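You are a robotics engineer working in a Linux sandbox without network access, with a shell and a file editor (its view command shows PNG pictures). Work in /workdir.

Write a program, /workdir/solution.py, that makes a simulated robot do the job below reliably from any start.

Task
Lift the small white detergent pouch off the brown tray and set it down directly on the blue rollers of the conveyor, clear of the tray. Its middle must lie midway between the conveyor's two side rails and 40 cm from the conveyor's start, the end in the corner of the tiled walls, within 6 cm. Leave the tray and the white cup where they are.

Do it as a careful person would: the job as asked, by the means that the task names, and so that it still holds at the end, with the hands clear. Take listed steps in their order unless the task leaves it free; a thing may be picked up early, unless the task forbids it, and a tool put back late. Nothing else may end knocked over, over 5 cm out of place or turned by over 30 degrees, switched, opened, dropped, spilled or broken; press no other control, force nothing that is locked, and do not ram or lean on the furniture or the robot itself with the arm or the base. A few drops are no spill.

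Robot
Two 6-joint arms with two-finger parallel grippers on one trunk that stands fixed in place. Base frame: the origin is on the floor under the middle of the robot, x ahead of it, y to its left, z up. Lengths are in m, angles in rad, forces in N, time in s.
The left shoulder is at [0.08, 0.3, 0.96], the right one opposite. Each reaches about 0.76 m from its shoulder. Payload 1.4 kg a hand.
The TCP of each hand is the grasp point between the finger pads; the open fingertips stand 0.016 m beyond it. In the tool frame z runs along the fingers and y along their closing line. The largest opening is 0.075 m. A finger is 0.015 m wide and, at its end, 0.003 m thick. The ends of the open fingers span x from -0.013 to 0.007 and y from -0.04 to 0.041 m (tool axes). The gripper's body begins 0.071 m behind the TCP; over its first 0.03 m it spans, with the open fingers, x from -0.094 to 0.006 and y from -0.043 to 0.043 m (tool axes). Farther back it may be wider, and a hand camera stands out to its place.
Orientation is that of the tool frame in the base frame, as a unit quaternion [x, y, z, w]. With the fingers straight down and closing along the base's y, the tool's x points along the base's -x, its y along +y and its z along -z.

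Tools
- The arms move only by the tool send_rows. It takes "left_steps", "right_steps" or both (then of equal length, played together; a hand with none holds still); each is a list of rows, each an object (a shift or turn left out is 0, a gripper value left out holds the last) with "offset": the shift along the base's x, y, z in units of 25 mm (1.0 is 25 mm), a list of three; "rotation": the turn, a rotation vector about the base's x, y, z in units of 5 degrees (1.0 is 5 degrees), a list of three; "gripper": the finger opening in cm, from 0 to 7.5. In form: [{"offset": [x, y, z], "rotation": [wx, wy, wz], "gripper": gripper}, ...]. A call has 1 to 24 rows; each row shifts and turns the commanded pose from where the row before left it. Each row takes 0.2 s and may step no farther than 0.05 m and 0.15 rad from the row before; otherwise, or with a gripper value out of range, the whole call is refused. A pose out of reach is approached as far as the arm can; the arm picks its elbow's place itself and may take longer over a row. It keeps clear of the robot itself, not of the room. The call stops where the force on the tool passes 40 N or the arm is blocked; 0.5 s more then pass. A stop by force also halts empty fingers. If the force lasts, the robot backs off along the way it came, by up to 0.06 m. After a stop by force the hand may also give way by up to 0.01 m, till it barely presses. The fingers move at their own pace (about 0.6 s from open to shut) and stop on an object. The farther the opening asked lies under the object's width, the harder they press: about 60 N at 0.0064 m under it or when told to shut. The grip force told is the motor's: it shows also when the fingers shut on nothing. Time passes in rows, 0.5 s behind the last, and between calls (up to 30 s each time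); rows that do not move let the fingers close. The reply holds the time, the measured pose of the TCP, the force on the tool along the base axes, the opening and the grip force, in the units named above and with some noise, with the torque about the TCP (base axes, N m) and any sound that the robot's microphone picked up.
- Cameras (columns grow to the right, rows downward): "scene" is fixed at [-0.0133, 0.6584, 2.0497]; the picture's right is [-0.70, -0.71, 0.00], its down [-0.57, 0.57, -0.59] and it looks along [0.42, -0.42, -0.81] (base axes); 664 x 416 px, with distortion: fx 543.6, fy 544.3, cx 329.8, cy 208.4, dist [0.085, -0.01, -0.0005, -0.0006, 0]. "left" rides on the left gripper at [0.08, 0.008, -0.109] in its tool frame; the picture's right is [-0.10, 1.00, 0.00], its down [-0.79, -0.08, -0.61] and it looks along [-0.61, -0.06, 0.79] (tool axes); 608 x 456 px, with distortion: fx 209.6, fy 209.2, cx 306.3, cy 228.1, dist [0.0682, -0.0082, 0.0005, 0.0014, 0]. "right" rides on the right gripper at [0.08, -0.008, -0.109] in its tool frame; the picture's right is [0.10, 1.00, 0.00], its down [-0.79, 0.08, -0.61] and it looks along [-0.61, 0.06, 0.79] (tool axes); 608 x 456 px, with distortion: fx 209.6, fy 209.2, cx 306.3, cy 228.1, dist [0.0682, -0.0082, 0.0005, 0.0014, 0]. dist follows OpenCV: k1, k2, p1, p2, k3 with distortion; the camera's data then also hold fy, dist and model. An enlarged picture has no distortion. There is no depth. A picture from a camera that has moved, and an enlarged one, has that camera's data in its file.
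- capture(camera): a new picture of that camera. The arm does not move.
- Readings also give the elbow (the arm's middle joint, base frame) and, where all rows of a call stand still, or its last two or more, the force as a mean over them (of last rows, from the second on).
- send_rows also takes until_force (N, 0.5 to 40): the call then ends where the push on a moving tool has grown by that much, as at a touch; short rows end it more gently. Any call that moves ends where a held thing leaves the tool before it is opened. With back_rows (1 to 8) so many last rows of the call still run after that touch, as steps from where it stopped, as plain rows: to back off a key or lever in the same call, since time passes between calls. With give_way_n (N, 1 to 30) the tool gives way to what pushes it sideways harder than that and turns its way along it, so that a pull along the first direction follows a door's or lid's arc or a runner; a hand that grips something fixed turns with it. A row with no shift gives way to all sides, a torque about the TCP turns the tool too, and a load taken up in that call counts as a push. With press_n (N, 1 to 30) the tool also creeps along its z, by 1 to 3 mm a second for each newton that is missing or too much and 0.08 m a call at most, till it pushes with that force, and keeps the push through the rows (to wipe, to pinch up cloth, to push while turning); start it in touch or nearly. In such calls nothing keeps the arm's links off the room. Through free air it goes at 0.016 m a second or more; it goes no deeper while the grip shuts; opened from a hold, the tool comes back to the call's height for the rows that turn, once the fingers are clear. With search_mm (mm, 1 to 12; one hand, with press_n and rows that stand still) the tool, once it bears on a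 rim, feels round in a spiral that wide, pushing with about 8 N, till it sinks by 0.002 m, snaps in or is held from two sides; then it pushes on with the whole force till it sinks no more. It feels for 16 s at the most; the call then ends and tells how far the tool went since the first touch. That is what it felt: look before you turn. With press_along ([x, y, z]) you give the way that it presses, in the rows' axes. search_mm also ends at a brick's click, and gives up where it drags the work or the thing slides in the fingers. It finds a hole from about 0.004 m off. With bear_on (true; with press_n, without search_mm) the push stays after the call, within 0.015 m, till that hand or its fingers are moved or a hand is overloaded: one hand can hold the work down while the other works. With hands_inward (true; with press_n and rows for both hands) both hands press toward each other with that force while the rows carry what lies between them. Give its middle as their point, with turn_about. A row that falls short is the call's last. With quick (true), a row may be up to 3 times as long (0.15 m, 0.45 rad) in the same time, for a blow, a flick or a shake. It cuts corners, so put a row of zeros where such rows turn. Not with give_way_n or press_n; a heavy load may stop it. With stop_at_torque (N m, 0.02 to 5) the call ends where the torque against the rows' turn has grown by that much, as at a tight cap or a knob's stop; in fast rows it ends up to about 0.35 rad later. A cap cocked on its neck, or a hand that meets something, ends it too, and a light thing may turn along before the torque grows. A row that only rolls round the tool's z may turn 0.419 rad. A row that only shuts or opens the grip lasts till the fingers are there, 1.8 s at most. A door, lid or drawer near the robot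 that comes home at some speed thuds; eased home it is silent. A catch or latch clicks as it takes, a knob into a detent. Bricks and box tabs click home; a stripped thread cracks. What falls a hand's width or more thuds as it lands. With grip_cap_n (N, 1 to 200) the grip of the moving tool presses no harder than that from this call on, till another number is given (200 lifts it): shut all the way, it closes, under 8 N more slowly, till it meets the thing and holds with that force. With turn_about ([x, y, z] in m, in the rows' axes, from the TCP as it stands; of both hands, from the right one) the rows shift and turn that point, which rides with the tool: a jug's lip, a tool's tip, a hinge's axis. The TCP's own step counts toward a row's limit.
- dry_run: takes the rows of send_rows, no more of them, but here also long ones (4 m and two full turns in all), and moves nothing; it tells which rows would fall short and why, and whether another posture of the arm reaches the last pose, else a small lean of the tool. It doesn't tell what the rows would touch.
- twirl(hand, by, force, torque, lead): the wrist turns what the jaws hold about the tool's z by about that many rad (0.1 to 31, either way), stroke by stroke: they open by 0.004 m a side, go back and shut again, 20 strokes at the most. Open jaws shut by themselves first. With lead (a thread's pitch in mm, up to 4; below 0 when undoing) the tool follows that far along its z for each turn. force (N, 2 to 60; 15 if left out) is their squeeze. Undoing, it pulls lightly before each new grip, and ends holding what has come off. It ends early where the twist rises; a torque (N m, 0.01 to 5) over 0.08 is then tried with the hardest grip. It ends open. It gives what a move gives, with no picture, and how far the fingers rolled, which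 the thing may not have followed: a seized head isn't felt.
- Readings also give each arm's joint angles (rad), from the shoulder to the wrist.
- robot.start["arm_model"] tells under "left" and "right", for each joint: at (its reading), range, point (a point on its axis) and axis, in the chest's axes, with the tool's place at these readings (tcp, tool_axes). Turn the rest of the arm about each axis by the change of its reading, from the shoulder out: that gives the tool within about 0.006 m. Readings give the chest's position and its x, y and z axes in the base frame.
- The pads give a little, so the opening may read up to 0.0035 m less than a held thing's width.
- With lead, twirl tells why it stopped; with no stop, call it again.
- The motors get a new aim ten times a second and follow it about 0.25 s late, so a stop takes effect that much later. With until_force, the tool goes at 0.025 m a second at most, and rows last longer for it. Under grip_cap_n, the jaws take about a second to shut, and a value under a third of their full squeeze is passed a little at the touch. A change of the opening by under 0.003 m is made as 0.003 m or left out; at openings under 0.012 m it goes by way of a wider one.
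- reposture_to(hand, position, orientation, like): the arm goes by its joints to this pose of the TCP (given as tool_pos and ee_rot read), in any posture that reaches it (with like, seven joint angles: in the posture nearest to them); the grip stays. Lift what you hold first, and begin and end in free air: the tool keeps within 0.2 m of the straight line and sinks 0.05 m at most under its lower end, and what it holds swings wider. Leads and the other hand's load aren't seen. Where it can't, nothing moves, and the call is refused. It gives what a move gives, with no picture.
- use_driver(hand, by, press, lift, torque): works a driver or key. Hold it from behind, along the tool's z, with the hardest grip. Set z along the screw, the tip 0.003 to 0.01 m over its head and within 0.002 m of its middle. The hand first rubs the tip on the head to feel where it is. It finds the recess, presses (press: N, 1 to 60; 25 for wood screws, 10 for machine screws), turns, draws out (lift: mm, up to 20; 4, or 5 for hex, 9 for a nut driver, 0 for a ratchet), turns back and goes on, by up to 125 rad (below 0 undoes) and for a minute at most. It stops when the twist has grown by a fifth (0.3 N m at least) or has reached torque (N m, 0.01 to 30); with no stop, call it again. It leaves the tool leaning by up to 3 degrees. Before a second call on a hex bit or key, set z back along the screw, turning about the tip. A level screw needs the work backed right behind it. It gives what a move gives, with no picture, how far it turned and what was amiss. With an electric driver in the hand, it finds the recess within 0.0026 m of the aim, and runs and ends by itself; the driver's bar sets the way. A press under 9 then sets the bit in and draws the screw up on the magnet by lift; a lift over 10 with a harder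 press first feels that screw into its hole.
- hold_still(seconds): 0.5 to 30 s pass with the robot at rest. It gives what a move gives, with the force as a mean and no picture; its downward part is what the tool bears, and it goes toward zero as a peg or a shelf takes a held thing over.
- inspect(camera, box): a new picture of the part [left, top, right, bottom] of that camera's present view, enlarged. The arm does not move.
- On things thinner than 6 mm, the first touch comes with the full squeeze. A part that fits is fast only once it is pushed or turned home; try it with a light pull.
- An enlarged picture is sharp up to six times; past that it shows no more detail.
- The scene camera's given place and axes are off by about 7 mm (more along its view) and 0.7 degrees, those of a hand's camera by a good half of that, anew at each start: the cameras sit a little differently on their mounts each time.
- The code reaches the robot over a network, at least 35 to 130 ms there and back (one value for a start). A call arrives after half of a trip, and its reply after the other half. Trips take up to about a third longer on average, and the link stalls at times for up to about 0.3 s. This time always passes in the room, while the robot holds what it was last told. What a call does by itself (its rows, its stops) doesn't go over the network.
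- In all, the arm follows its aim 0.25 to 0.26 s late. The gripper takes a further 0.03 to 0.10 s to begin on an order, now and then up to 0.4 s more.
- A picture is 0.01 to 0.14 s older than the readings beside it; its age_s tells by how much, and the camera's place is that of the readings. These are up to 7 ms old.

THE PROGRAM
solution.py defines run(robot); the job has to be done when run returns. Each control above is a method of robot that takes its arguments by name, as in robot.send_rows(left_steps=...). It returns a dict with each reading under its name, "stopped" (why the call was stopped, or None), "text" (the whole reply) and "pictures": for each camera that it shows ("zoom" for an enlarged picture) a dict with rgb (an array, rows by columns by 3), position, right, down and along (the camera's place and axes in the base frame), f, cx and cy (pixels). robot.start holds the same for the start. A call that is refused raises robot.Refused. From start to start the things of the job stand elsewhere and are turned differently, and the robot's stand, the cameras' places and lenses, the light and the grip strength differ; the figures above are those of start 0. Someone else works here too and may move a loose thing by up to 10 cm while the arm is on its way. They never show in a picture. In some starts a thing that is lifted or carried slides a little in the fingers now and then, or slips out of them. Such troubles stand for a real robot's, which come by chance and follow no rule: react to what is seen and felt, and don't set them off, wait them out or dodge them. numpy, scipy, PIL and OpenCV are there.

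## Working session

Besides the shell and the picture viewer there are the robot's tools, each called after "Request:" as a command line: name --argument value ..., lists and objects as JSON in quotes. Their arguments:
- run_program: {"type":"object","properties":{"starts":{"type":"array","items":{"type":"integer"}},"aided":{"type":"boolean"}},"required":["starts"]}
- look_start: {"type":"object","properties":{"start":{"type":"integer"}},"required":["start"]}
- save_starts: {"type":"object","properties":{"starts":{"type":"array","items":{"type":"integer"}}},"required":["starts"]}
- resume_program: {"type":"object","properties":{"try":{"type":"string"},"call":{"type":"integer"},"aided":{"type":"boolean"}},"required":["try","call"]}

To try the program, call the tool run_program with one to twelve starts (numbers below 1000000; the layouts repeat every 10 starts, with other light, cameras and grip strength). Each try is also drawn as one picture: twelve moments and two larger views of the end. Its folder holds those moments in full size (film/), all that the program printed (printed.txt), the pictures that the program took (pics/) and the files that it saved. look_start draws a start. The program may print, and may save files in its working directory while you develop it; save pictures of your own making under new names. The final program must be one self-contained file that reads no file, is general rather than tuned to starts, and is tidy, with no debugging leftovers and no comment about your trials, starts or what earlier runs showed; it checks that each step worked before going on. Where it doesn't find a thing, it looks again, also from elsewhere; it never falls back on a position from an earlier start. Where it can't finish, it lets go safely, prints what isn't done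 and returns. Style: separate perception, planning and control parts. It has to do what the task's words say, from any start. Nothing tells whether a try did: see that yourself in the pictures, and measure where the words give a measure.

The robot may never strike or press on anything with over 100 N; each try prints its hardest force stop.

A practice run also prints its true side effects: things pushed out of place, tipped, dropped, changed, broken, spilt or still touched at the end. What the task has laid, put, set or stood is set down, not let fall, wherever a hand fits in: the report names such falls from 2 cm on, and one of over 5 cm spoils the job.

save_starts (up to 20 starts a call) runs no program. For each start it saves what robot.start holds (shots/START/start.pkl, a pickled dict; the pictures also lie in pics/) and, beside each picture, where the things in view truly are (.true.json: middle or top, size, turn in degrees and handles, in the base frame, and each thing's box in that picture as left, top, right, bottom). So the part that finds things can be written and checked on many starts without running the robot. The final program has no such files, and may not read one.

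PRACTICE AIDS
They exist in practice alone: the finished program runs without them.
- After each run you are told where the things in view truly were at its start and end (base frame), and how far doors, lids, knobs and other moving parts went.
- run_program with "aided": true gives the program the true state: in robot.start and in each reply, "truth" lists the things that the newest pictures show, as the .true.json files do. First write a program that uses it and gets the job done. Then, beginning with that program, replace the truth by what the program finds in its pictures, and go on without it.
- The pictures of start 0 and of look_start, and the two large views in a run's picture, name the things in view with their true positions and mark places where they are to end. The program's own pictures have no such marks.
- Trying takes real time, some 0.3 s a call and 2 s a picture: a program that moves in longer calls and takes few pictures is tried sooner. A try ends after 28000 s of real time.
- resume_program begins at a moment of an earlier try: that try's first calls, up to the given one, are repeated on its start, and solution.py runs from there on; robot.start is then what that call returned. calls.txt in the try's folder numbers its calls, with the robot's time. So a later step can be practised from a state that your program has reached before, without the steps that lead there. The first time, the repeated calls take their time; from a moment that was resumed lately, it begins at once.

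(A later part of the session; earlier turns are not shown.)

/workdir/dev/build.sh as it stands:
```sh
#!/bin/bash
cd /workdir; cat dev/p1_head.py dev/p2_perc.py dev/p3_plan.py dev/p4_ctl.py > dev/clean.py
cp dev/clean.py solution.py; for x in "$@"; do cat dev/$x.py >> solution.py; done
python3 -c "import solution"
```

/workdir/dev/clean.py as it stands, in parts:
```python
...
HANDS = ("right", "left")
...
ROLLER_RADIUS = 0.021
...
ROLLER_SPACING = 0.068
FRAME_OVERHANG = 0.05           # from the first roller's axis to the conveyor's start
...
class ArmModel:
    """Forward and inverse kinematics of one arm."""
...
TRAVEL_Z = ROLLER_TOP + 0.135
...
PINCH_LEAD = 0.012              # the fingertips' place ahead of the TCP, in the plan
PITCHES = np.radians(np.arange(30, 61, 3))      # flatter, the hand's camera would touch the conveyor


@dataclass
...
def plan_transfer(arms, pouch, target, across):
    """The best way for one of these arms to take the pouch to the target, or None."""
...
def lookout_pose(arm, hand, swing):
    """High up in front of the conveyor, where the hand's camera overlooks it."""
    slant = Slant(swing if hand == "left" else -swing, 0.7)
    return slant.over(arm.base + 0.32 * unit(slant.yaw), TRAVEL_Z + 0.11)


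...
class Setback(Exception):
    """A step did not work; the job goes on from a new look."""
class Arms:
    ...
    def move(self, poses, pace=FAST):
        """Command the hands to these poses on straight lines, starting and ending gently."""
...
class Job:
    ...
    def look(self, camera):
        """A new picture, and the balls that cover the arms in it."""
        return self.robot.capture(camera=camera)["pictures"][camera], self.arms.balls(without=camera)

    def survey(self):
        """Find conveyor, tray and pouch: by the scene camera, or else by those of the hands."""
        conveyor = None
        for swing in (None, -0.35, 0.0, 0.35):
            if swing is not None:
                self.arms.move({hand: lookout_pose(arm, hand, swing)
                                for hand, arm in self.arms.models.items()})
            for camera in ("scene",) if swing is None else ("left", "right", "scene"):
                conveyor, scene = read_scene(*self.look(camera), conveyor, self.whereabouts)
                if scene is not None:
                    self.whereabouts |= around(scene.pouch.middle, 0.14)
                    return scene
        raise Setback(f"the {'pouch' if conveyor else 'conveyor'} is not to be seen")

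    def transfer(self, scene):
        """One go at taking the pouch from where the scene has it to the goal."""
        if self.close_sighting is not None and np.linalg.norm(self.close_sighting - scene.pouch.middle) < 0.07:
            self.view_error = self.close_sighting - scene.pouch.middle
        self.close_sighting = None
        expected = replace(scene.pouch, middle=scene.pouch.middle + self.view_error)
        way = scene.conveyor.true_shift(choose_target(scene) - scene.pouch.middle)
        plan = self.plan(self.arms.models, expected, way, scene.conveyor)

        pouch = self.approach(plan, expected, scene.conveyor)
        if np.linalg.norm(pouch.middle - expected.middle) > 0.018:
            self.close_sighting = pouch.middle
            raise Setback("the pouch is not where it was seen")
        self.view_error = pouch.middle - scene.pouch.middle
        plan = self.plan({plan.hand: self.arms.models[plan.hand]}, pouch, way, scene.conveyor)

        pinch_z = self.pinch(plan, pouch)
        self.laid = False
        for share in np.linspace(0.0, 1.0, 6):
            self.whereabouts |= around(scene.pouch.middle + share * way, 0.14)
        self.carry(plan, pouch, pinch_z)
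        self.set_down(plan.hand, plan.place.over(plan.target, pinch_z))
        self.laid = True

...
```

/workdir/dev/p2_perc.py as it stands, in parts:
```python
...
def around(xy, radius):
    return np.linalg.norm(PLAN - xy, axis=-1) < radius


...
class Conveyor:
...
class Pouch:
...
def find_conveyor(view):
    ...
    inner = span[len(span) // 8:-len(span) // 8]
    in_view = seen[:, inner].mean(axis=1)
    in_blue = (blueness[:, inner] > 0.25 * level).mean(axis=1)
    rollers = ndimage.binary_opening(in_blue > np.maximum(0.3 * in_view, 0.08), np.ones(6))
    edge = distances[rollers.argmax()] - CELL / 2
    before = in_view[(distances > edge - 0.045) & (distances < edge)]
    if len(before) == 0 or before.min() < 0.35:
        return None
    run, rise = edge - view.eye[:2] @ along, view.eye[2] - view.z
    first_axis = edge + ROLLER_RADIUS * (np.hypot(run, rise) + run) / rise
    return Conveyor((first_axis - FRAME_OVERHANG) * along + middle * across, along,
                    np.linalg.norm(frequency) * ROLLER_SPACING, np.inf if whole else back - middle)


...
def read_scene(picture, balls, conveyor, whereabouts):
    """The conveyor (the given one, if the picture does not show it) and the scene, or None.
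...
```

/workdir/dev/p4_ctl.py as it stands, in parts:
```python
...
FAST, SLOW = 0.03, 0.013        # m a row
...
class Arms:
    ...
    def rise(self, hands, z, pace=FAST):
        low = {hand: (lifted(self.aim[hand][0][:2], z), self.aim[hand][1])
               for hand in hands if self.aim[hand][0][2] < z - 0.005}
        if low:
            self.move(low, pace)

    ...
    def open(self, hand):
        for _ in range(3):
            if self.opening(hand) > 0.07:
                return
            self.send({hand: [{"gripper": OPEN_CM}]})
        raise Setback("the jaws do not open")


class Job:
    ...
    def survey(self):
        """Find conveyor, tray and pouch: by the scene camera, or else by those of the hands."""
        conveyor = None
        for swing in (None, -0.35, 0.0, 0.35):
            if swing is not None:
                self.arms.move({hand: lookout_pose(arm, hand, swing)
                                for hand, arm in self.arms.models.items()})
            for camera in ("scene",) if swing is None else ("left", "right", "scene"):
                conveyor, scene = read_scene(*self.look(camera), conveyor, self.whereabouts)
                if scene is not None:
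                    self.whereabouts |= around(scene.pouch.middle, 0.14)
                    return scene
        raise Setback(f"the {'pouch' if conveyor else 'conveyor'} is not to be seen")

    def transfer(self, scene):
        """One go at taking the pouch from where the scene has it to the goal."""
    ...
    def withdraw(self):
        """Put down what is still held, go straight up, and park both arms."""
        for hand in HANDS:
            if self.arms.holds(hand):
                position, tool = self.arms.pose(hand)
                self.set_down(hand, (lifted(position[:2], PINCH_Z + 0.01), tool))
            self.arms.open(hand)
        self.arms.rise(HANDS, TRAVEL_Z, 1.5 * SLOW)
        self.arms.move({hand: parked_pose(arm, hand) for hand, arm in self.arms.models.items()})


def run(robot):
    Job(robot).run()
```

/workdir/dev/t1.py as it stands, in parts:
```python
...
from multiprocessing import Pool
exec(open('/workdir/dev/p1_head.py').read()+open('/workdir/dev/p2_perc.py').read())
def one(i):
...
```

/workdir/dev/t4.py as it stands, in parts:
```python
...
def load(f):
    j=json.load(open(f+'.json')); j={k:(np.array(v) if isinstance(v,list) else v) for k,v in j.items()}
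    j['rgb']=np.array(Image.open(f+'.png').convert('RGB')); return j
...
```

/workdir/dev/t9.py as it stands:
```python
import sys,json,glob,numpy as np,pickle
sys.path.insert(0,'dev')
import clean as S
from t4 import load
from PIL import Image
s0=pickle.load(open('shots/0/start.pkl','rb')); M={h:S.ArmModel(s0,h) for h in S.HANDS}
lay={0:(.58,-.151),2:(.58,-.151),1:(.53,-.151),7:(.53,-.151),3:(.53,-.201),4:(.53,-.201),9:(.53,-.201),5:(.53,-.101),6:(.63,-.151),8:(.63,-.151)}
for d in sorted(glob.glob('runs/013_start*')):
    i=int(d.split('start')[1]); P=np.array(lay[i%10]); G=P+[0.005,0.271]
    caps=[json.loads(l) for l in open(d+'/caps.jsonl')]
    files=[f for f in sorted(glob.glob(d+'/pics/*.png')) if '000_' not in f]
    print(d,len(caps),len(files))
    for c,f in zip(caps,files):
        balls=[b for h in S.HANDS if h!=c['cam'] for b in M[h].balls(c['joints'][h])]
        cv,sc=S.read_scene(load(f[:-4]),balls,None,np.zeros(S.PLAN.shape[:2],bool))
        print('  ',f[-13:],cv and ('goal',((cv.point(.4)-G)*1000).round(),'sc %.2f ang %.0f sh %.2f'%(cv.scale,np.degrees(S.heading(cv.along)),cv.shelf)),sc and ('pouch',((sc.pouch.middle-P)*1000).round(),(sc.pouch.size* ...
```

View /workdir/runs/016_start190/film.png

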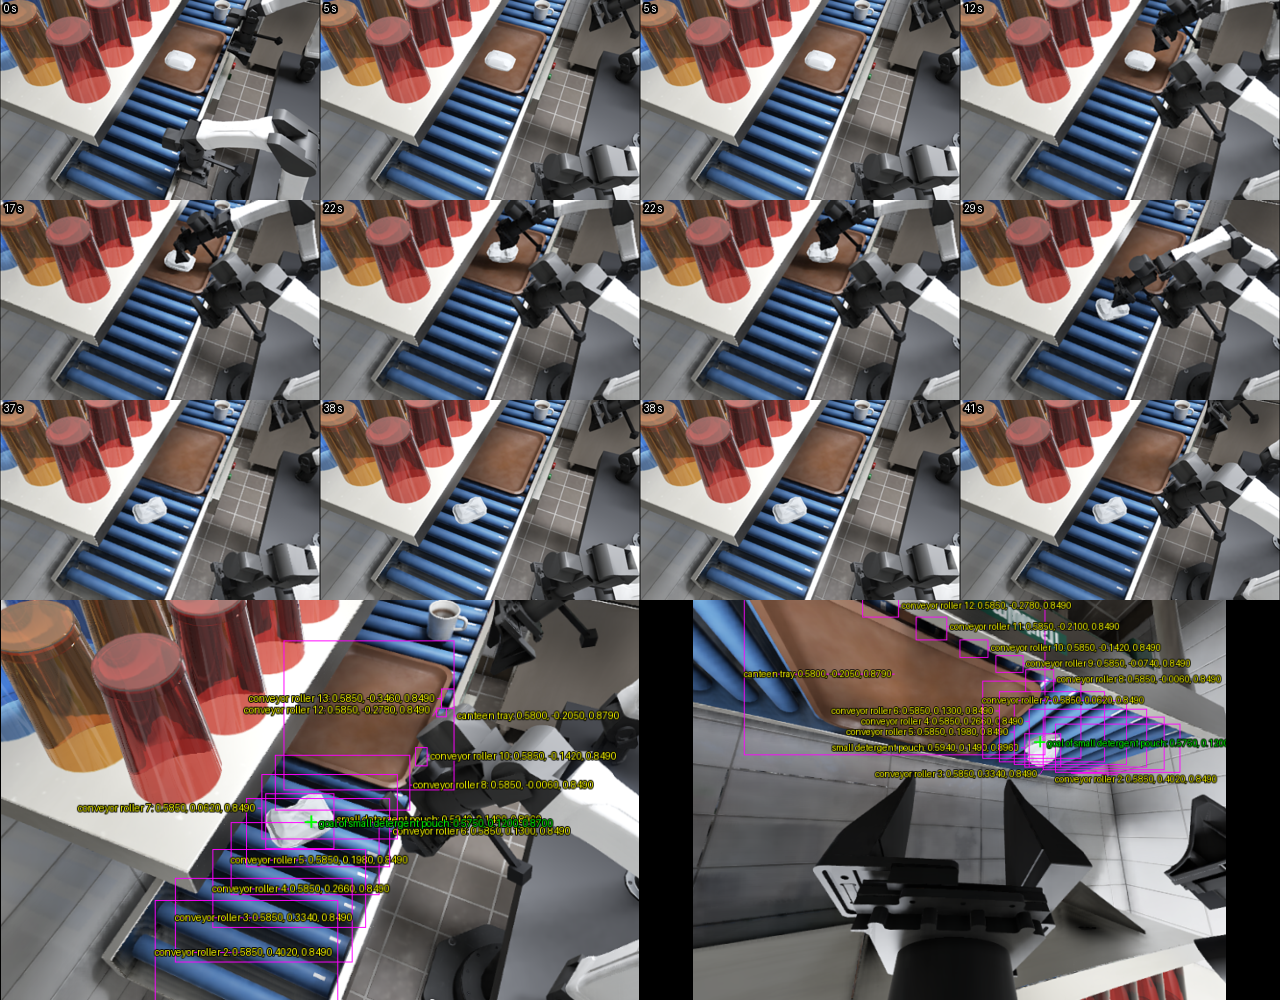

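```bash
cd /workdir; python3 - <<'E'
p='dev/p2_perc.py'; s=open(p).read()
s=s.replace('''    return Conveyor((first_axis - FRAME_OVERHANG) * along + middle * across, along,
                    np.linalg.norm(frequency) * ROLLER_SPACING, np.inf if whole else back - middle)
''','''    scale = np.linalg.norm(frequency) * ROLLER_SPACING * rise / (rise + ROLLER_RADIUS / 2)
    start = (first_axis - FRAME_OVERHANG) * along + middle * across
    return Conveyor(start, along, scale, np.inf if whole else back - middle)
''')
open(p,'w').write(s)
p='dev/p4_ctl.py'; s=open(p).read()
s=s.replace('''                    self.whereabouts |= around(scene.pouch.middle, 0.14)
                    return scene
''','''                    self.whereabouts |= around(scene.pouch.middle, 0.14)
                    if swing is not None:
                        self.park()
                    return scene
''')
s=s.replace('''        self.arms.rise(HANDS, TRAVEL_Z, 1.5 * SLOW)
''','''        self.arms.rise(HANDS, TRAVEL_Z, 1.5 * SLOW)
        self.park()

    def park(self):
''')
s=s.replace("(None, -0.35, 0.0, 0.35)","(None, 0.0, -0.35, 0.35)")
open(p,'w').write(s)
E
dev/build.sh harness; python3 dev/t9.py | sed 's/array//g' | grep -v "None None" | sed "s/'pouch'.*'rel'/rel/" | cut -c1-130;  python3 dev/t1.py "list(range(20))+list(range(100,200))" all | grep -o "'rel', (\[.*\])" | tr -d "[]()',rel" | python3 -c "
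import sys,numpy as np
a=np.array([l.split() for l in sys.stdin],float); print(len(a),np.median(a,0),np.percentile(np.abs(a),[50,90,100],axis=0))"
```

```text
runs/013_start108 5 5
   003_scene.png ('goal', ([ 7., -9.]), 'sc 0.96 ang -89 sh inf') (rel, ([ -0., -16.]))
   /005_left.png ('goal', ([-2., -7.]), 'sc 1.03 ang -90 sh inf') None
   006_right.png ('goal', ([-11., -53.]), 'sc 1.07 ang -90 sh inf') (rel, ([  9., -28.]))
   /008_left.png ('goal', ([ -0., -10.]), 'sc 1.01 ang -90 sh inf') (rel, ([-6.,  5.]))
   009_right.png ('goal', ([ -17., -123.]), 'sc 0.97 ang -90 sh inf') None
runs/013_start12 5 5
   003_scene.png ('goal', ([-11., -12.]), 'sc 0.99 ang -91 sh inf') (rel, ([  6., -11.]))
   /005_left.png ('goal', ([-3., -1.]), 'sc 1.02 ang -91 sh inf') (rel, ([22., -8.]))
   006_right.png ('goal', ([ 28., -22.]), 'sc 0.87 ang -89 sh inf') (rel, ([  9., -50.]))
   /008_left.png ('goal', ([-4., 11.]), 'sc 1.04 ang -90 sh inf') (rel, ([ 3., -0.]))
runs/013_start124 5 5
   003_scene.png ('goal', ([17., 29.]), 'sc 0.98 ang -88 sh inf') (rel, ([-4.,  0.]))
   /005_left.png ('goal', ([-4., -7.]), 'sc 1.02 ang -88 sh inf') (rel, ([-25.,  15.]))
   /008_left.png ('goal', ([ 10., -14.]), 'sc 0.98 ang -88 sh inf') (rel, ([-30.,  12.]))
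runs/013_start135 5 5
   003_scene.png ('goal', ([-19., -20.]), 'sc 1.02 ang -90 sh 0.05') (rel, ([-1.,  2.]))
   /008_left.png ('goal', ([46.,  6.]), 'sc 0.95 ang -89 sh inf') (rel, ([2., 9.]))
runs/013_start139 5 5
   003_scene.png ('goal', ([29., 24.]), 'sc 0.98 ang -89 sh inf') (rel, ([-8., -0.]))
   006_right.png ('goal', ([17.,  5.]), 'sc 0.87 ang -83 sh inf') (rel, ([ -0., -49.]))
   /008_left.png ('goal', ([ 40., -29.]), 'sc 0.93 ang -88 sh inf') None
runs/013_start143 5 5
   003_scene.png ('goal', ([-2., -9.]), 'sc 0.98 ang -89 sh inf') (rel, ([  1., -15.]))
   /005_left.png ('goal', ([17.,  6.]), 'sc 1.00 ang -90 sh inf') (rel, ([23.,  4.]))
   006_right.png ('goal', ([ -7., -43.]), 'sc 0.87 ang -99 sh inf') (rel, ([ 20., -61.]))
   /008_left.png ('goal', ([12., 16.]), 'sc 1.02 ang -90 sh inf') (rel, ([  8., -13.]))
72 [ 0. -2.] [[ 4.   3. ]
 [14.9 10. ]
 [26.  19. ]]
```

```bash
cd /workdir; python3 - <<'E'
p='dev/p2_perc.py'; s=open(p).read()
s=s.replace('''    run, rise = edge - view.eye[:2] @ along, view.eye[2] - view.z
    first_axis = edge + ROLLER_RADIUS * (np.hypot(run, rise) + run) / rise
    scale = np.linalg.norm(frequency) * ROLLER_SPACING * rise / (rise + ROLLER_RADIUS / 2)
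''','''
    # What shows of a roller lies below the view's plane, the more so the steeper the look.
    run, rise = edge - view.eye[:2] @ along, view.eye[2] - view.z
    ray = np.hypot(run, rise)
    first_axis = edge + ROLLER_RADIUS * (ray + run) / rise
    scale = np.linalg.norm(frequency) * ROLLER_SPACING / (1 + ROLLER_RADIUS / 2 / ray)
''')
open(p,'w').write(s)
p='dev/p4_ctl.py'; s=open(p).read()
a=s.index("    def survey(self"); b=s.index("    def transfer(self")
s=s[:a]+'''    def survey(self):
        """Find conveyor, tray and pouch: by the scene camera, or else by those of the hands."""
        conveyor, scene = read_scene(*self.look("scene"), None, self.whereabouts)
        for hand, swing in LOOKOUTS:
            if scene is not None:
                break
            self.arms.move({hand: lookout_pose(self.arms.models[hand], hand, swing)})
            conveyor, scene = read_scene(*self.look(hand), conveyor, self.whereabouts)
            self.park()
        if scene is None:
            raise Setback(f"the {'pouch' if conveyor else 'conveyor'} is not to be seen")
        self.whereabouts |= around(scene.pouch.middle, 0.14)
        return scene

'''+s[b:]
open(p,'w').write(s)
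p='dev/p3_plan.py'; s=open(p).read()
s=s.replace('''would touch the conveyor
''','''would touch the conveyor
LOOKOUTS = (("left", 0.0), ("left", -0.3), ("left", 0.3), ("right", 0.0), ("right", -0.3))
''')
s=s.replace('''"""High up in front of the conveyor, where the hand's camera overlooks it."""''','''"""High up in front of the conveyor and swung outward, so that the hand's camera overlooks it."""''')
open(p,'w').write(s)
E
dev/build.sh harness; python3 dev/t9.py | sed 's/array//g' | grep "scene\|008_" | sed "s/'pouch'.*'rel'/rel/" | cut -c1-130
cat > dev/t12.py <<'E'
import sys,pickle,time,numpy as np
sys.path.insert(0,'dev')
import clean as S
from multiprocessing import Pool
s=pickle.load(open('shots/0/start.pkl','rb')); M={h:S.ArmModel(s,h) for h in S.HANDS}
def one(a):
    (x,y),(dx,dy),yaw=a; t0=time.process_time()
    p=S.plan_transfer(M,S.Pouch(np.array([x+dx,y+dy]),np.radians(yaw)),np.array([x+.005,y+.254]),np.array([1.,0]))
    return a,p and (p.hand,np.degrees([p.pick.yaw,p.pick.pitch,p.place.yaw,p.place.pitch]).round().tolist(),p.target.round(3).tolist()),round(time.process_time()-t0,1)
A=[(l,d,yaw) for l in [(.63,-.151),(.53,-.101)] for d in [(.09,0),(-.1,0),(0,-.1),(.07,.07),(.09,.2),(0.05,.33)] for yaw in (0,80)]
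with Pool(4) as P:
    for r in P.map(one,A): print(r)
E
python3 dev/t12.py
```

```text
   003_scene.png ('goal', ([ 7., -5.]), 'sc 0.97 ang -89 sh inf') (rel, ([ -0., -10.]))
   /008_left.png ('goal', ([-0., -8.]), 'sc 1.02 ang -90 sh inf') (rel, ([-6.,  8.]))
   003_scene.png ('goal', ([-11., -12.]), 'sc 0.99 ang -91 sh inf') (rel, ([  6., -10.]))
   /008_left.png ('goal', ([-4., 14.]), 'sc 1.04 ang -90 sh inf') (rel, ([3., 4.]))
   003_scene.png ('goal', ([17., 31.]), 'sc 0.98 ang -88 sh inf') (rel, ([-4.,  4.]))
   /008_left.png ('goal', ([ 10., -13.]), 'sc 0.98 ang -88 sh inf') (rel, ([-31.,  14.]))
   003_scene.png ('goal', ([-19., -19.]), 'sc 1.02 ang -90 sh 0.05') (rel, ([-1.,  4.]))
   /008_left.png ('goal', ([46., 10.]), 'sc 0.96 ang -89 sh inf') (rel, ([ 2., 16.]))
   003_scene.png ('goal', ([29., 26.]), 'sc 0.99 ang -89 sh inf') (rel, ([-8.,  3.]))
   /008_left.png ('goal', ([ 40., -27.]), 'sc 0.93 ang -88 sh inf') None
   003_scene.png ('goal', ([-2., -6.]), 'sc 0.98 ang -89 sh inf') (rel, ([  1., -10.]))
   /008_left.png ('goal', ([12., 18.]), 'sc 1.02 ang -90 sh inf') (rel, ([  8., -10.]))
(((0.63, -0.151), (0.09, 0), 0), ('right', [3.0, 60.0, 35.0, 60.0], [0.63, 0.103]), 0.7)
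(((0.63, -0.151), (0.09, 0), 80), ('right', [23.0, 60.0, 35.0, 60.0], [0.63, 0.103]), 0.9)
(((0.63, -0.151), (-0.1, 0), 0), ('right', [8.0, 45.0, 35.0, 60.0], [0.63, 0.103]), 0.3)
(((0.63, -0.151), (-0.1, 0), 80), ('right', [68.0, 45.0, 35.0, 60.0], [0.63, 0.103]), 0.3)
(((0.63, -0.151), (0, -0.1), 0), ('right', [5.0, 45.0, 35.0, 60.0], [0.63, 0.103]), 0.6)
(((0.63, -0.151), (0, -0.1), 80), ('right', [55.0, 51.0, 35.0, 60.0], [0.63, 0.103]), 0.6)
(((0.63, -0.151), (0.07, 0.07), 0), ('right', [9.0, 60.0, 35.0, 60.0], [0.63, 0.103]), 0.7)
(((0.63, -0.151), (0.07, 0.07), 80), ('right', [29.0, 60.0, 35.0, 60.0], [0.63, 0.103]), 0.8)
(((0.63, -0.151), (0.09, 0.2), 0), None, 1.2)
(((0.63, -0.151), (0.09, 0.2), 80), None, 1.2)
(((0.63, -0.151), (0.05, 0.33), 0), ('left', [-11.0, 48.0, -19.0, 39.0], [0.635, 0.103]), 0.7)
(((0.63, -0.151), (0.05, 0.33), 80), ('left', [-51.0, 60.0, -19.0, 39.0], [0.635, 0.103]), 0.9)
(((0.53, -0.101), (0.09, 0), 0), ('right', [-0.0, 45.0, 44.0, 51.0], [0.535, 0.153]), 0.4)
(((0.53, -0.101), (0.09, 0), 80), ('right', [60.0, 51.0, 44.0, 51.0], [0.535, 0.153]), 0.5)
(((0.53, -0.101), (-0.1, 0), 0), ('right', [8.0, 45.0, 44.0, 51.0], [0.535, 0.153]), 0.1)
(((0.53, -0.101), (-0.1, 0), 80), ('right', [68.0, 45.0, 44.0, 51.0], [0.535, 0.153]), 0.1)
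(((0.53, -0.101), (0, -0.1), 0), ('right', [2.0, 45.0, 44.0, 51.0], [0.535, 0.153]), 0.4)
(((0.53, -0.101), (0, -0.1), 80), ('right', [62.0, 45.0, 44.0, 51.0], [0.535, 0.153]), 0.4)
(((0.53, -0.101), (0.07, 0.07), 0), ('right', [6.0, 45.0, 44.0, 51.0], [0.535, 0.153]), 0.2)
(((0.53, -0.101), (0.07, 0.07), 80), ('right', [66.0, 54.0, 44.0, 51.0], [0.535, 0.153]), 0.2)
(((0.53, -0.101), (0.09, 0.2), 0), ('left', [0.0, 42.0, -17.0, 30.0], [0.535, 0.153]), 0.4)
(((0.53, -0.101), (0.09, 0.2), 80), ('right', [35.0, 60.0, 44.0, 51.0], [0.535, 0.153]), 0.4)
(((0.53, -0.101), (0.05, 0.33), 0), ('left', [2.0, 30.0, -17.0, 30.0], [0.535, 0.153]), 0.6)
(((0.53, -0.101), (0.05, 0.33), 80), ('left', [42.0, 39.0, -17.0, 30.0], [0.535, 0.153]), 0.6)
```

```bash
cd /workdir && cat dev/build.sh && dev/build.sh && wc -l solution.py && sed -n 1,330p solution.py
```

```text
#!/bin/bash
cd /workdir; cat dev/p1_head.py dev/p2_perc.py dev/p3_plan.py dev/p4_ctl.py > dev/clean.py
cp dev/clean.py solution.py; for x in "$@"; do cat dev/$x.py >> solution.py; done
python3 -c "import solution"
764 solution.py
"""Move the detergent pouch from its tray onto the rollers of the conveyor.

The pouch is wider than the jaws open, but soft: the open jaws are pressed onto its
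top and shut, which pinches it. Lengths are in m and angles in rad, in the base frame.
"""
from dataclasses import dataclass, field, replace

import cv2
import numpy as np
from scipy import ndimage
from scipy.optimize import least_squares
from scipy.spatial.transform import Rotation

HANDS = ("right", "left")
UP = np.array([0.0, 0.0, 1.0])

# The job.
GOAL_FROM_START = 0.40
GOAL_TOLERANCE = 0.06

# Sizes of the equipment.
ROLLER_TOP = 0.87
ROLLER_RADIUS = 0.021
ROLLER_LENGTH = 0.33
ROLLER_SPACING = 0.068
FRAME_OVERHANG = 0.05           # from the first roller's axis to the conveyor's start
TRAY_RIM = ROLLER_TOP + 0.02
POUCH_SIZE = np.array([0.133, 0.095, 0.052])
POUCH_MIDDLE = ROLLER_TOP + POUCH_SIZE[2] / 2


def unit(angle):
    """The horizontal direction at this angle from the base's x."""
    return np.array([np.cos(angle), np.sin(angle)])


def heading(vector):
    return np.arctan2(vector[1], vector[0])


def lifted(xy, z):
    """Points of the plan, put at a height."""
    xy = np.asarray(xy, float)
    return np.concatenate([xy, np.full(xy.shape[:-1] + (1,), z)], axis=-1)


# --------------------------------------------------------------------------- kinematics

class ArmModel:
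    """Forward and inverse kinematics of one arm."""

    def __init__(self, start, hand):
        model = start["arm_model"][hand]
        chest, origin = np.array(start["chest axes"]), np.array(start["chest position"])
        axes = np.array(model["axis"], float) @ chest
        self.used = np.linalg.norm(axes, axis=1) > 0.5
        self.axes = axes[self.used] / np.linalg.norm(axes[self.used], axis=1, keepdims=True)
        self.points = (np.array(model["point"]) @ chest + origin)[self.used]
        self.rest = np.array(model["at"])[self.used]
        self.limits = np.array(model["range"])[self.used]
        self.tcp = np.array(model["tcp"]) @ chest + origin
        self.tool = Rotation.from_matrix((np.array(model["tool_axes"]) @ chest).T).as_matrix()
        self.base = self.points[0, :2]

    def forward(self, joints):
        """The TCP, the tool's axes, and each joint's point and axis."""
        turn, shift, points, axes = np.eye(3), np.zeros(3), [], []
        for point, axis, angle in zip(self.points, self.axes, joints - self.rest):
            points.append(turn @ point + shift)
            axes.append(turn @ axis)
            turn = turn @ cv2.Rodrigues(axis * angle)[0]
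            shift = points[-1] - turn @ point
        return turn @ self.tcp + shift, turn @ self.tool, np.array(points), np.array(axes)

    def reaches(self, position, tool):
        """Whether the pose is reached with a bent elbow and all joints off their stops."""
        low, high = self.limits[:, 0] + 0.05, self.limits[:, 1] - 0.05
        low[2] += 0.45
        joints = self.rest.copy()
        for _ in range(40):
            tcp, axes_now, points, axes = self.forward(joints)
            turn = cv2.Rodrigues(tool @ axes_now.T)[0].ravel()
            error = np.concatenate([position - tcp, 0.2 * turn])
            if np.linalg.norm(error) < 0.002:
                return True
            jacobian = np.hstack([np.cross(axes, tcp - points), 0.2 * axes]).T
            step = np.linalg.solve(jacobian.T @ jacobian + 1e-4 * np.eye(6), jacobian.T @ error)
            joints = np.clip(joints + step * min(1.0, 0.4 / np.abs(step).max()), low, high)
        return False

    def balls(self, readings):
        """Balls (middle, radius) that cover the arm, its hand and the hand's camera."""
        tcp, tool, (_, shoulder, elbow, wrist, *_), _ = self.forward(np.array(readings)[self.used])
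        bend = np.cross(wrist - elbow, np.cross(elbow - shoulder, wrist - elbow))
        knuckle = elbow + 0.055 * bend / np.linalg.norm(bend)
        palm, camera, motor = (tcp + tool @ part
                               for part in ([-0.044, 0, -0.085], [0.08, 0, -0.109], [-0.1, 0, -0.19]))
        links = [(shoulder, elbow, 0.05), (elbow, knuckle, 0.055), (knuckle, wrist, 0.05), (wrist, motor, 0.045),
                 (wrist, palm, 0.055), (palm, tcp, 0.05), (palm, camera, 0.025)]
        return [(a + share * (b - a), radius)
                for a, b, radius in links for share in np.linspace(0.0, 1.0, 7)]


# --------------------------------------------------------------------------- perception

CELL = 0.0025
PLAN_CORNER = np.array([0.2, -0.9])
PLAN = PLAN_CORNER + CELL * np.stack(np.mgrid[0:320, 0:720], axis=-1)


def disc(diameter):
    size = int(diameter / CELL) | 1
    return cv2.getStructuringElement(cv2.MORPH_ELLIPSE, (size, size))


def opened(mask, diameter):
    return cv2.morphologyEx(mask.astype(np.uint8), cv2.MORPH_OPEN, disc(diameter)) > 0


def grown(mask, distance):
    return cv2.distanceTransform((~mask).astype(np.uint8), cv2.DIST_L2, 5) * CELL <= distance


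def around(xy, radius):
    return np.linalg.norm(PLAN - xy, axis=-1) < radius


def inside(polygon):
    corners = np.round((polygon - PLAN_CORNER) / CELL)[..., ::-1].astype(np.int32)
    return cv2.fillConvexPoly(np.zeros(PLAN.shape[:2], np.uint8), corners, 1) > 0


def white_balanced(rgb):
    """The picture without its colour cast, as judged by the grey of walls and steel."""
    rgb = rgb.astype(np.float32)
    for tint in (0.3, 0.15):
        sample = rgb[::4, ::4].reshape(-1, 3)
        brightness = sample.max(axis=1)
        grey = (np.ptp(sample, axis=1) < tint * brightness) & (brightness > 50) & (brightness < 245)
        if grey.sum() > 100:
            cast = np.median(sample[grey] / brightness[grey, None], axis=0)
            rgb = rgb * (cast.mean() / cast)
    return np.ascontiguousarray(rgb)


class TopView:
    """A picture laid out on the horizontal plane at height z, cell by cell of PLAN."""

    def __init__(self, picture, z, balls):
        self.eye, self.z = np.array(picture["position"]), z
        rays = lifted(PLAN, z) - self.eye
        rays /= np.linalg.norm(rays, axis=-1, keepdims=True)
        depth = np.maximum(rays @ picture["along"], 1e-3)
        x, y = rays @ picture["right"] / depth, rays @ picture["down"] / depth
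        k1, k2, p1, p2, k3 = picture.get("dist", np.zeros(5))
        r2 = np.minimum(x * x + y * y, 4.0)
        radial = 1 + r2 * (k1 + r2 * (k2 + r2 * k3))
        column = picture["cx"] + picture["f"] * (x * radial + 2 * p1 * x * y + p2 * (r2 + 2 * x * x))
        row = picture["cy"] + picture.get("fy", picture["f"]) * (
            y * radial + 2 * p2 * x * y + p1 * (r2 + 2 * y * y))
        height, width = picture["rgb"].shape[:2]
        self.seen = (r2 < 4.0) & (column > 1) & (column < width - 2) & (row > 1) & (row < height - 2)
        for middle, radius in balls:
            towards = middle - self.eye
            self.seen &= rays @ towards < np.sqrt(max(towards @ towards - radius ** 2, 0.0))
        smooth = cv2.GaussianBlur(white_balanced(picture["rgb"]), (0, 0), 0.6)
        rgb = cv2.remap(smooth, column.astype(np.float32), row.astype(np.float32), cv2.INTER_LINEAR)
        red, green, blue = np.moveaxis(rgb.astype(float), -1, 0)
        self.brightness = rgb.max(axis=-1).astype(float)
        self.saturation = np.ptp(rgb, axis=-1) / (self.brightness + 8.0)
        self.blue = self.seen & (blue > green) & (green > red) & (self.saturation > 0.31)
        self.brown = self.seen & (red > 1.12 * green) & (green > blue) & (self.saturation > 0.26)
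        self.blueness = np.where(self.blue, blue - red, 0.0)

    def hide(self, mask):
        for layer in (self.seen, self.blue, self.brown, self.blueness):
            layer[mask] = 0


@dataclass
class Conveyor:
    start: np.ndarray       # midway between the rails, at the start
    along: np.ndarray       # the direction from the start to the other end
    scale: float            # true length per length in the view, along the conveyor
    shelf: float = np.inf   # how far behind the middle line the shelf begins to block the view

    @property
    def across(self):
        """The direction from the front rail to the back rail."""
        return np.array([-self.along[1], self.along[0]])

    def coordinates(self, xy):
        """The distance from the start, and that from the middle line."""
        relative = np.asarray(xy) - self.start
        return relative @ self.along * self.scale, relative @ self.across

    def between_rails(self, margin=0.0):
        distance, aside = self.coordinates(PLAN)
        return (distance > 0) & (np.abs(aside) < ROLLER_LENGTH / 2 + margin)

    def behind_shelf(self):
        return self.coordinates(PLAN)[1] > self.shelf - 0.015

    def point(self, distance):
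        """The point of the middle line at this distance from the start."""
        return self.start + distance / self.scale * self.along

    def true_shift(self, shift):
        """What a shift in the view really amounts to."""
        return shift + (self.scale - 1) * (shift @ self.along) * self.along


@dataclass
class Pouch:
    middle: np.ndarray
    yaw: float              # of its long side
    size: np.ndarray = field(default_factory=lambda: POUCH_SIZE[:2])
    score: float = 1.0      # 0 to 1: how well its outline was matched
    rise: float = 0.0       # how much higher than a pouch on the conveyor it lies for the hand

    @property
    def outline(self):
        return self.middle + pillow(self.yaw, *self.size)[:, :2]


@dataclass
class Scene:
    conveyor: Conveyor
    pouch: Pouch
    tray: np.ndarray | None

    @property
    def miss(self):
        """How far the pouch's middle is from where it has to lie."""
        distance, aside = self.conveyor.coordinates(self.pouch.middle)
        return np.hypot(distance - GOAL_FROM_START, aside)

    @property
    def gap_to_tray(self):
        return np.inf if self.tray is None else distance_from_tray(self.tray, self.pouch.outline)


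def stripe_frequency(view):
    """Rollers per metre in the view, as a vector that points to the robot's right; or None."""
    size = 1536
    power = np.abs(np.fft.rfft2(view.blueness[::2, ::2], (size, size))) ** 2
    waves = np.stack(np.meshgrid(np.fft.fftfreq(size, 2 * CELL), np.fft.rfftfreq(size, 2 * CELL),
                                 indexing="ij"), axis=-1)
    power[np.abs(np.linalg.norm(waves, axis=-1) * ROLLER_SPACING - 1) > 0.2] = 0
    if power.max() == 0:
        return None
    peak = np.linalg.norm(waves - waves.reshape(-1, 2)[power.argmax()], axis=-1) < 0.7
    return -np.average(waves[peak], axis=0, weights=power[peak] ** 3)


def find_conveyor(view):
    """The conveyor in a view at the rollers' top, or None. The end in the corner is the left one."""
    frequency = stripe_frequency(view)
    if frequency is None:
        return None
    along = frequency / np.linalg.norm(frequency)
    across = np.array([-along[1], along[0]])
    distances, asides = np.arange(-0.9, 0.9, CELL), np.arange(0.1, 1.1, CELL)
    cells = (distances[:, None, None] * along + asides[:, None] * across - PLAN_CORNER) / CELL
    blueness, seen = (ndimage.map_coordinates(layer.astype(float), np.moveaxis(cells, -1, 0), order=0)
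                      for layer in (view.blueness, view.seen))

    # The rollers span from rail to rail; their reflection in the back rail is much dimmer.
    brightest = ndimage.uniform_filter1d(np.sort(blueness, axis=0)[-40:].mean(axis=0), 3)
    half = int(ROLLER_LENGTH / 2 / CELL)
    centre = ndimage.uniform_filter1d(brightest, half, mode="constant").argmax()
    level = np.median(brightest[max(centre - half // 2, 0):][:half])
    runs, _ = ndimage.label(brightest > 0.52 * level)
    span = np.flatnonzero(runs == runs[centre])
    if runs[centre] == 0 or not half < len(span) < 2.3 * half:
        return None

    # If they look short, the shelf hides their back ends, provided that the front ends are in view.
    front, back = asides[span[[0, -1]]]
    whole = back - front > ROLLER_LENGTH - 0.035
    if not whole and brightest[(asides > front - 0.08) & (asides < front - 0.02)].max(initial=0) > 0.15 * level:
        return None
    middle = (front + back) / 2 if whole else front + ROLLER_LENGTH / 2

    # The first roller's outer edge counts only if the stretch before it is in view.
    inner = span[len(span) // 8:-len(span) // 8]
    in_view = seen[:, inner].mean(axis=1)
    in_blue = (blueness[:, inner] > 0.25 * level).mean(axis=1)
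    rollers = ndimage.binary_opening(in_blue > np.maximum(0.3 * in_view, 0.08), np.ones(6))
    edge = distances[rollers.argmax()] - CELL / 2
    before = in_view[(distances > edge - 0.045) & (distances < edge)]
    if len(before) == 0 or before.min() < 0.35:
        return None

    # What shows of a roller lies below the view's plane, the more so the steeper the look.
    run, rise = edge - view.eye[:2] @ along, view.eye[2] - view.z
    ray = np.hypot(run, rise)
    first_axis = edge + ROLLER_RADIUS * (ray + run) / rise
    scale = np.linalg.norm(frequency) * ROLLER_SPACING / (1 + ROLLER_RADIUS / 2 / ray)
    start = (first_axis - FRAME_OVERHANG) * along + middle * across
    return Conveyor(start, along, scale, np.inf if whole else back - middle)


def find_tray(view, conveyor):
    """The corners of the tray's outline, or None."""
    labels, count = ndimage.label(opened(view.brown & conveyor.between_rails(0.02), 0.015))
    if count == 0:
        return None
    areas = np.bincount(labels.ravel())[1:] * CELL ** 2
    if areas.max() < 0.015:
        return None
    return cv2.convexHull(PLAN[labels == areas.argmax() + 1].astype(np.float32))


def distance_from_tray(tray, points):
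    """That of the nearest point; negative over the tray."""
    return min(-cv2.pointPolygonTest(tray, (float(x), float(y)), True) for x, y in points)


def pillow(yaw, length, width):
    """Points on the rounded box that stands for the pouch, from its middle."""
    turn, up = np.meshgrid(np.linspace(0, 2 * np.pi, 32, endpoint=False), np.linspace(-1.4, 1.4, 9))
    x, y = np.sign(unit(turn)) * np.abs(unit(turn)) ** 0.55 * np.cos(up) ** 0.7
    z = np.sign(up) * np.abs(np.sin(up)) ** 0.7
    points = np.stack([x * length, y * width, z * POUCH_SIZE[2]], axis=-1).reshape(-1, 3) / 2
    return Rotation.from_rotvec(yaw * UP).apply(points)


def outside_outline(view, shape, xy):
    """How far points lie outside the outline that a pouch of this shape has in the view."""
```

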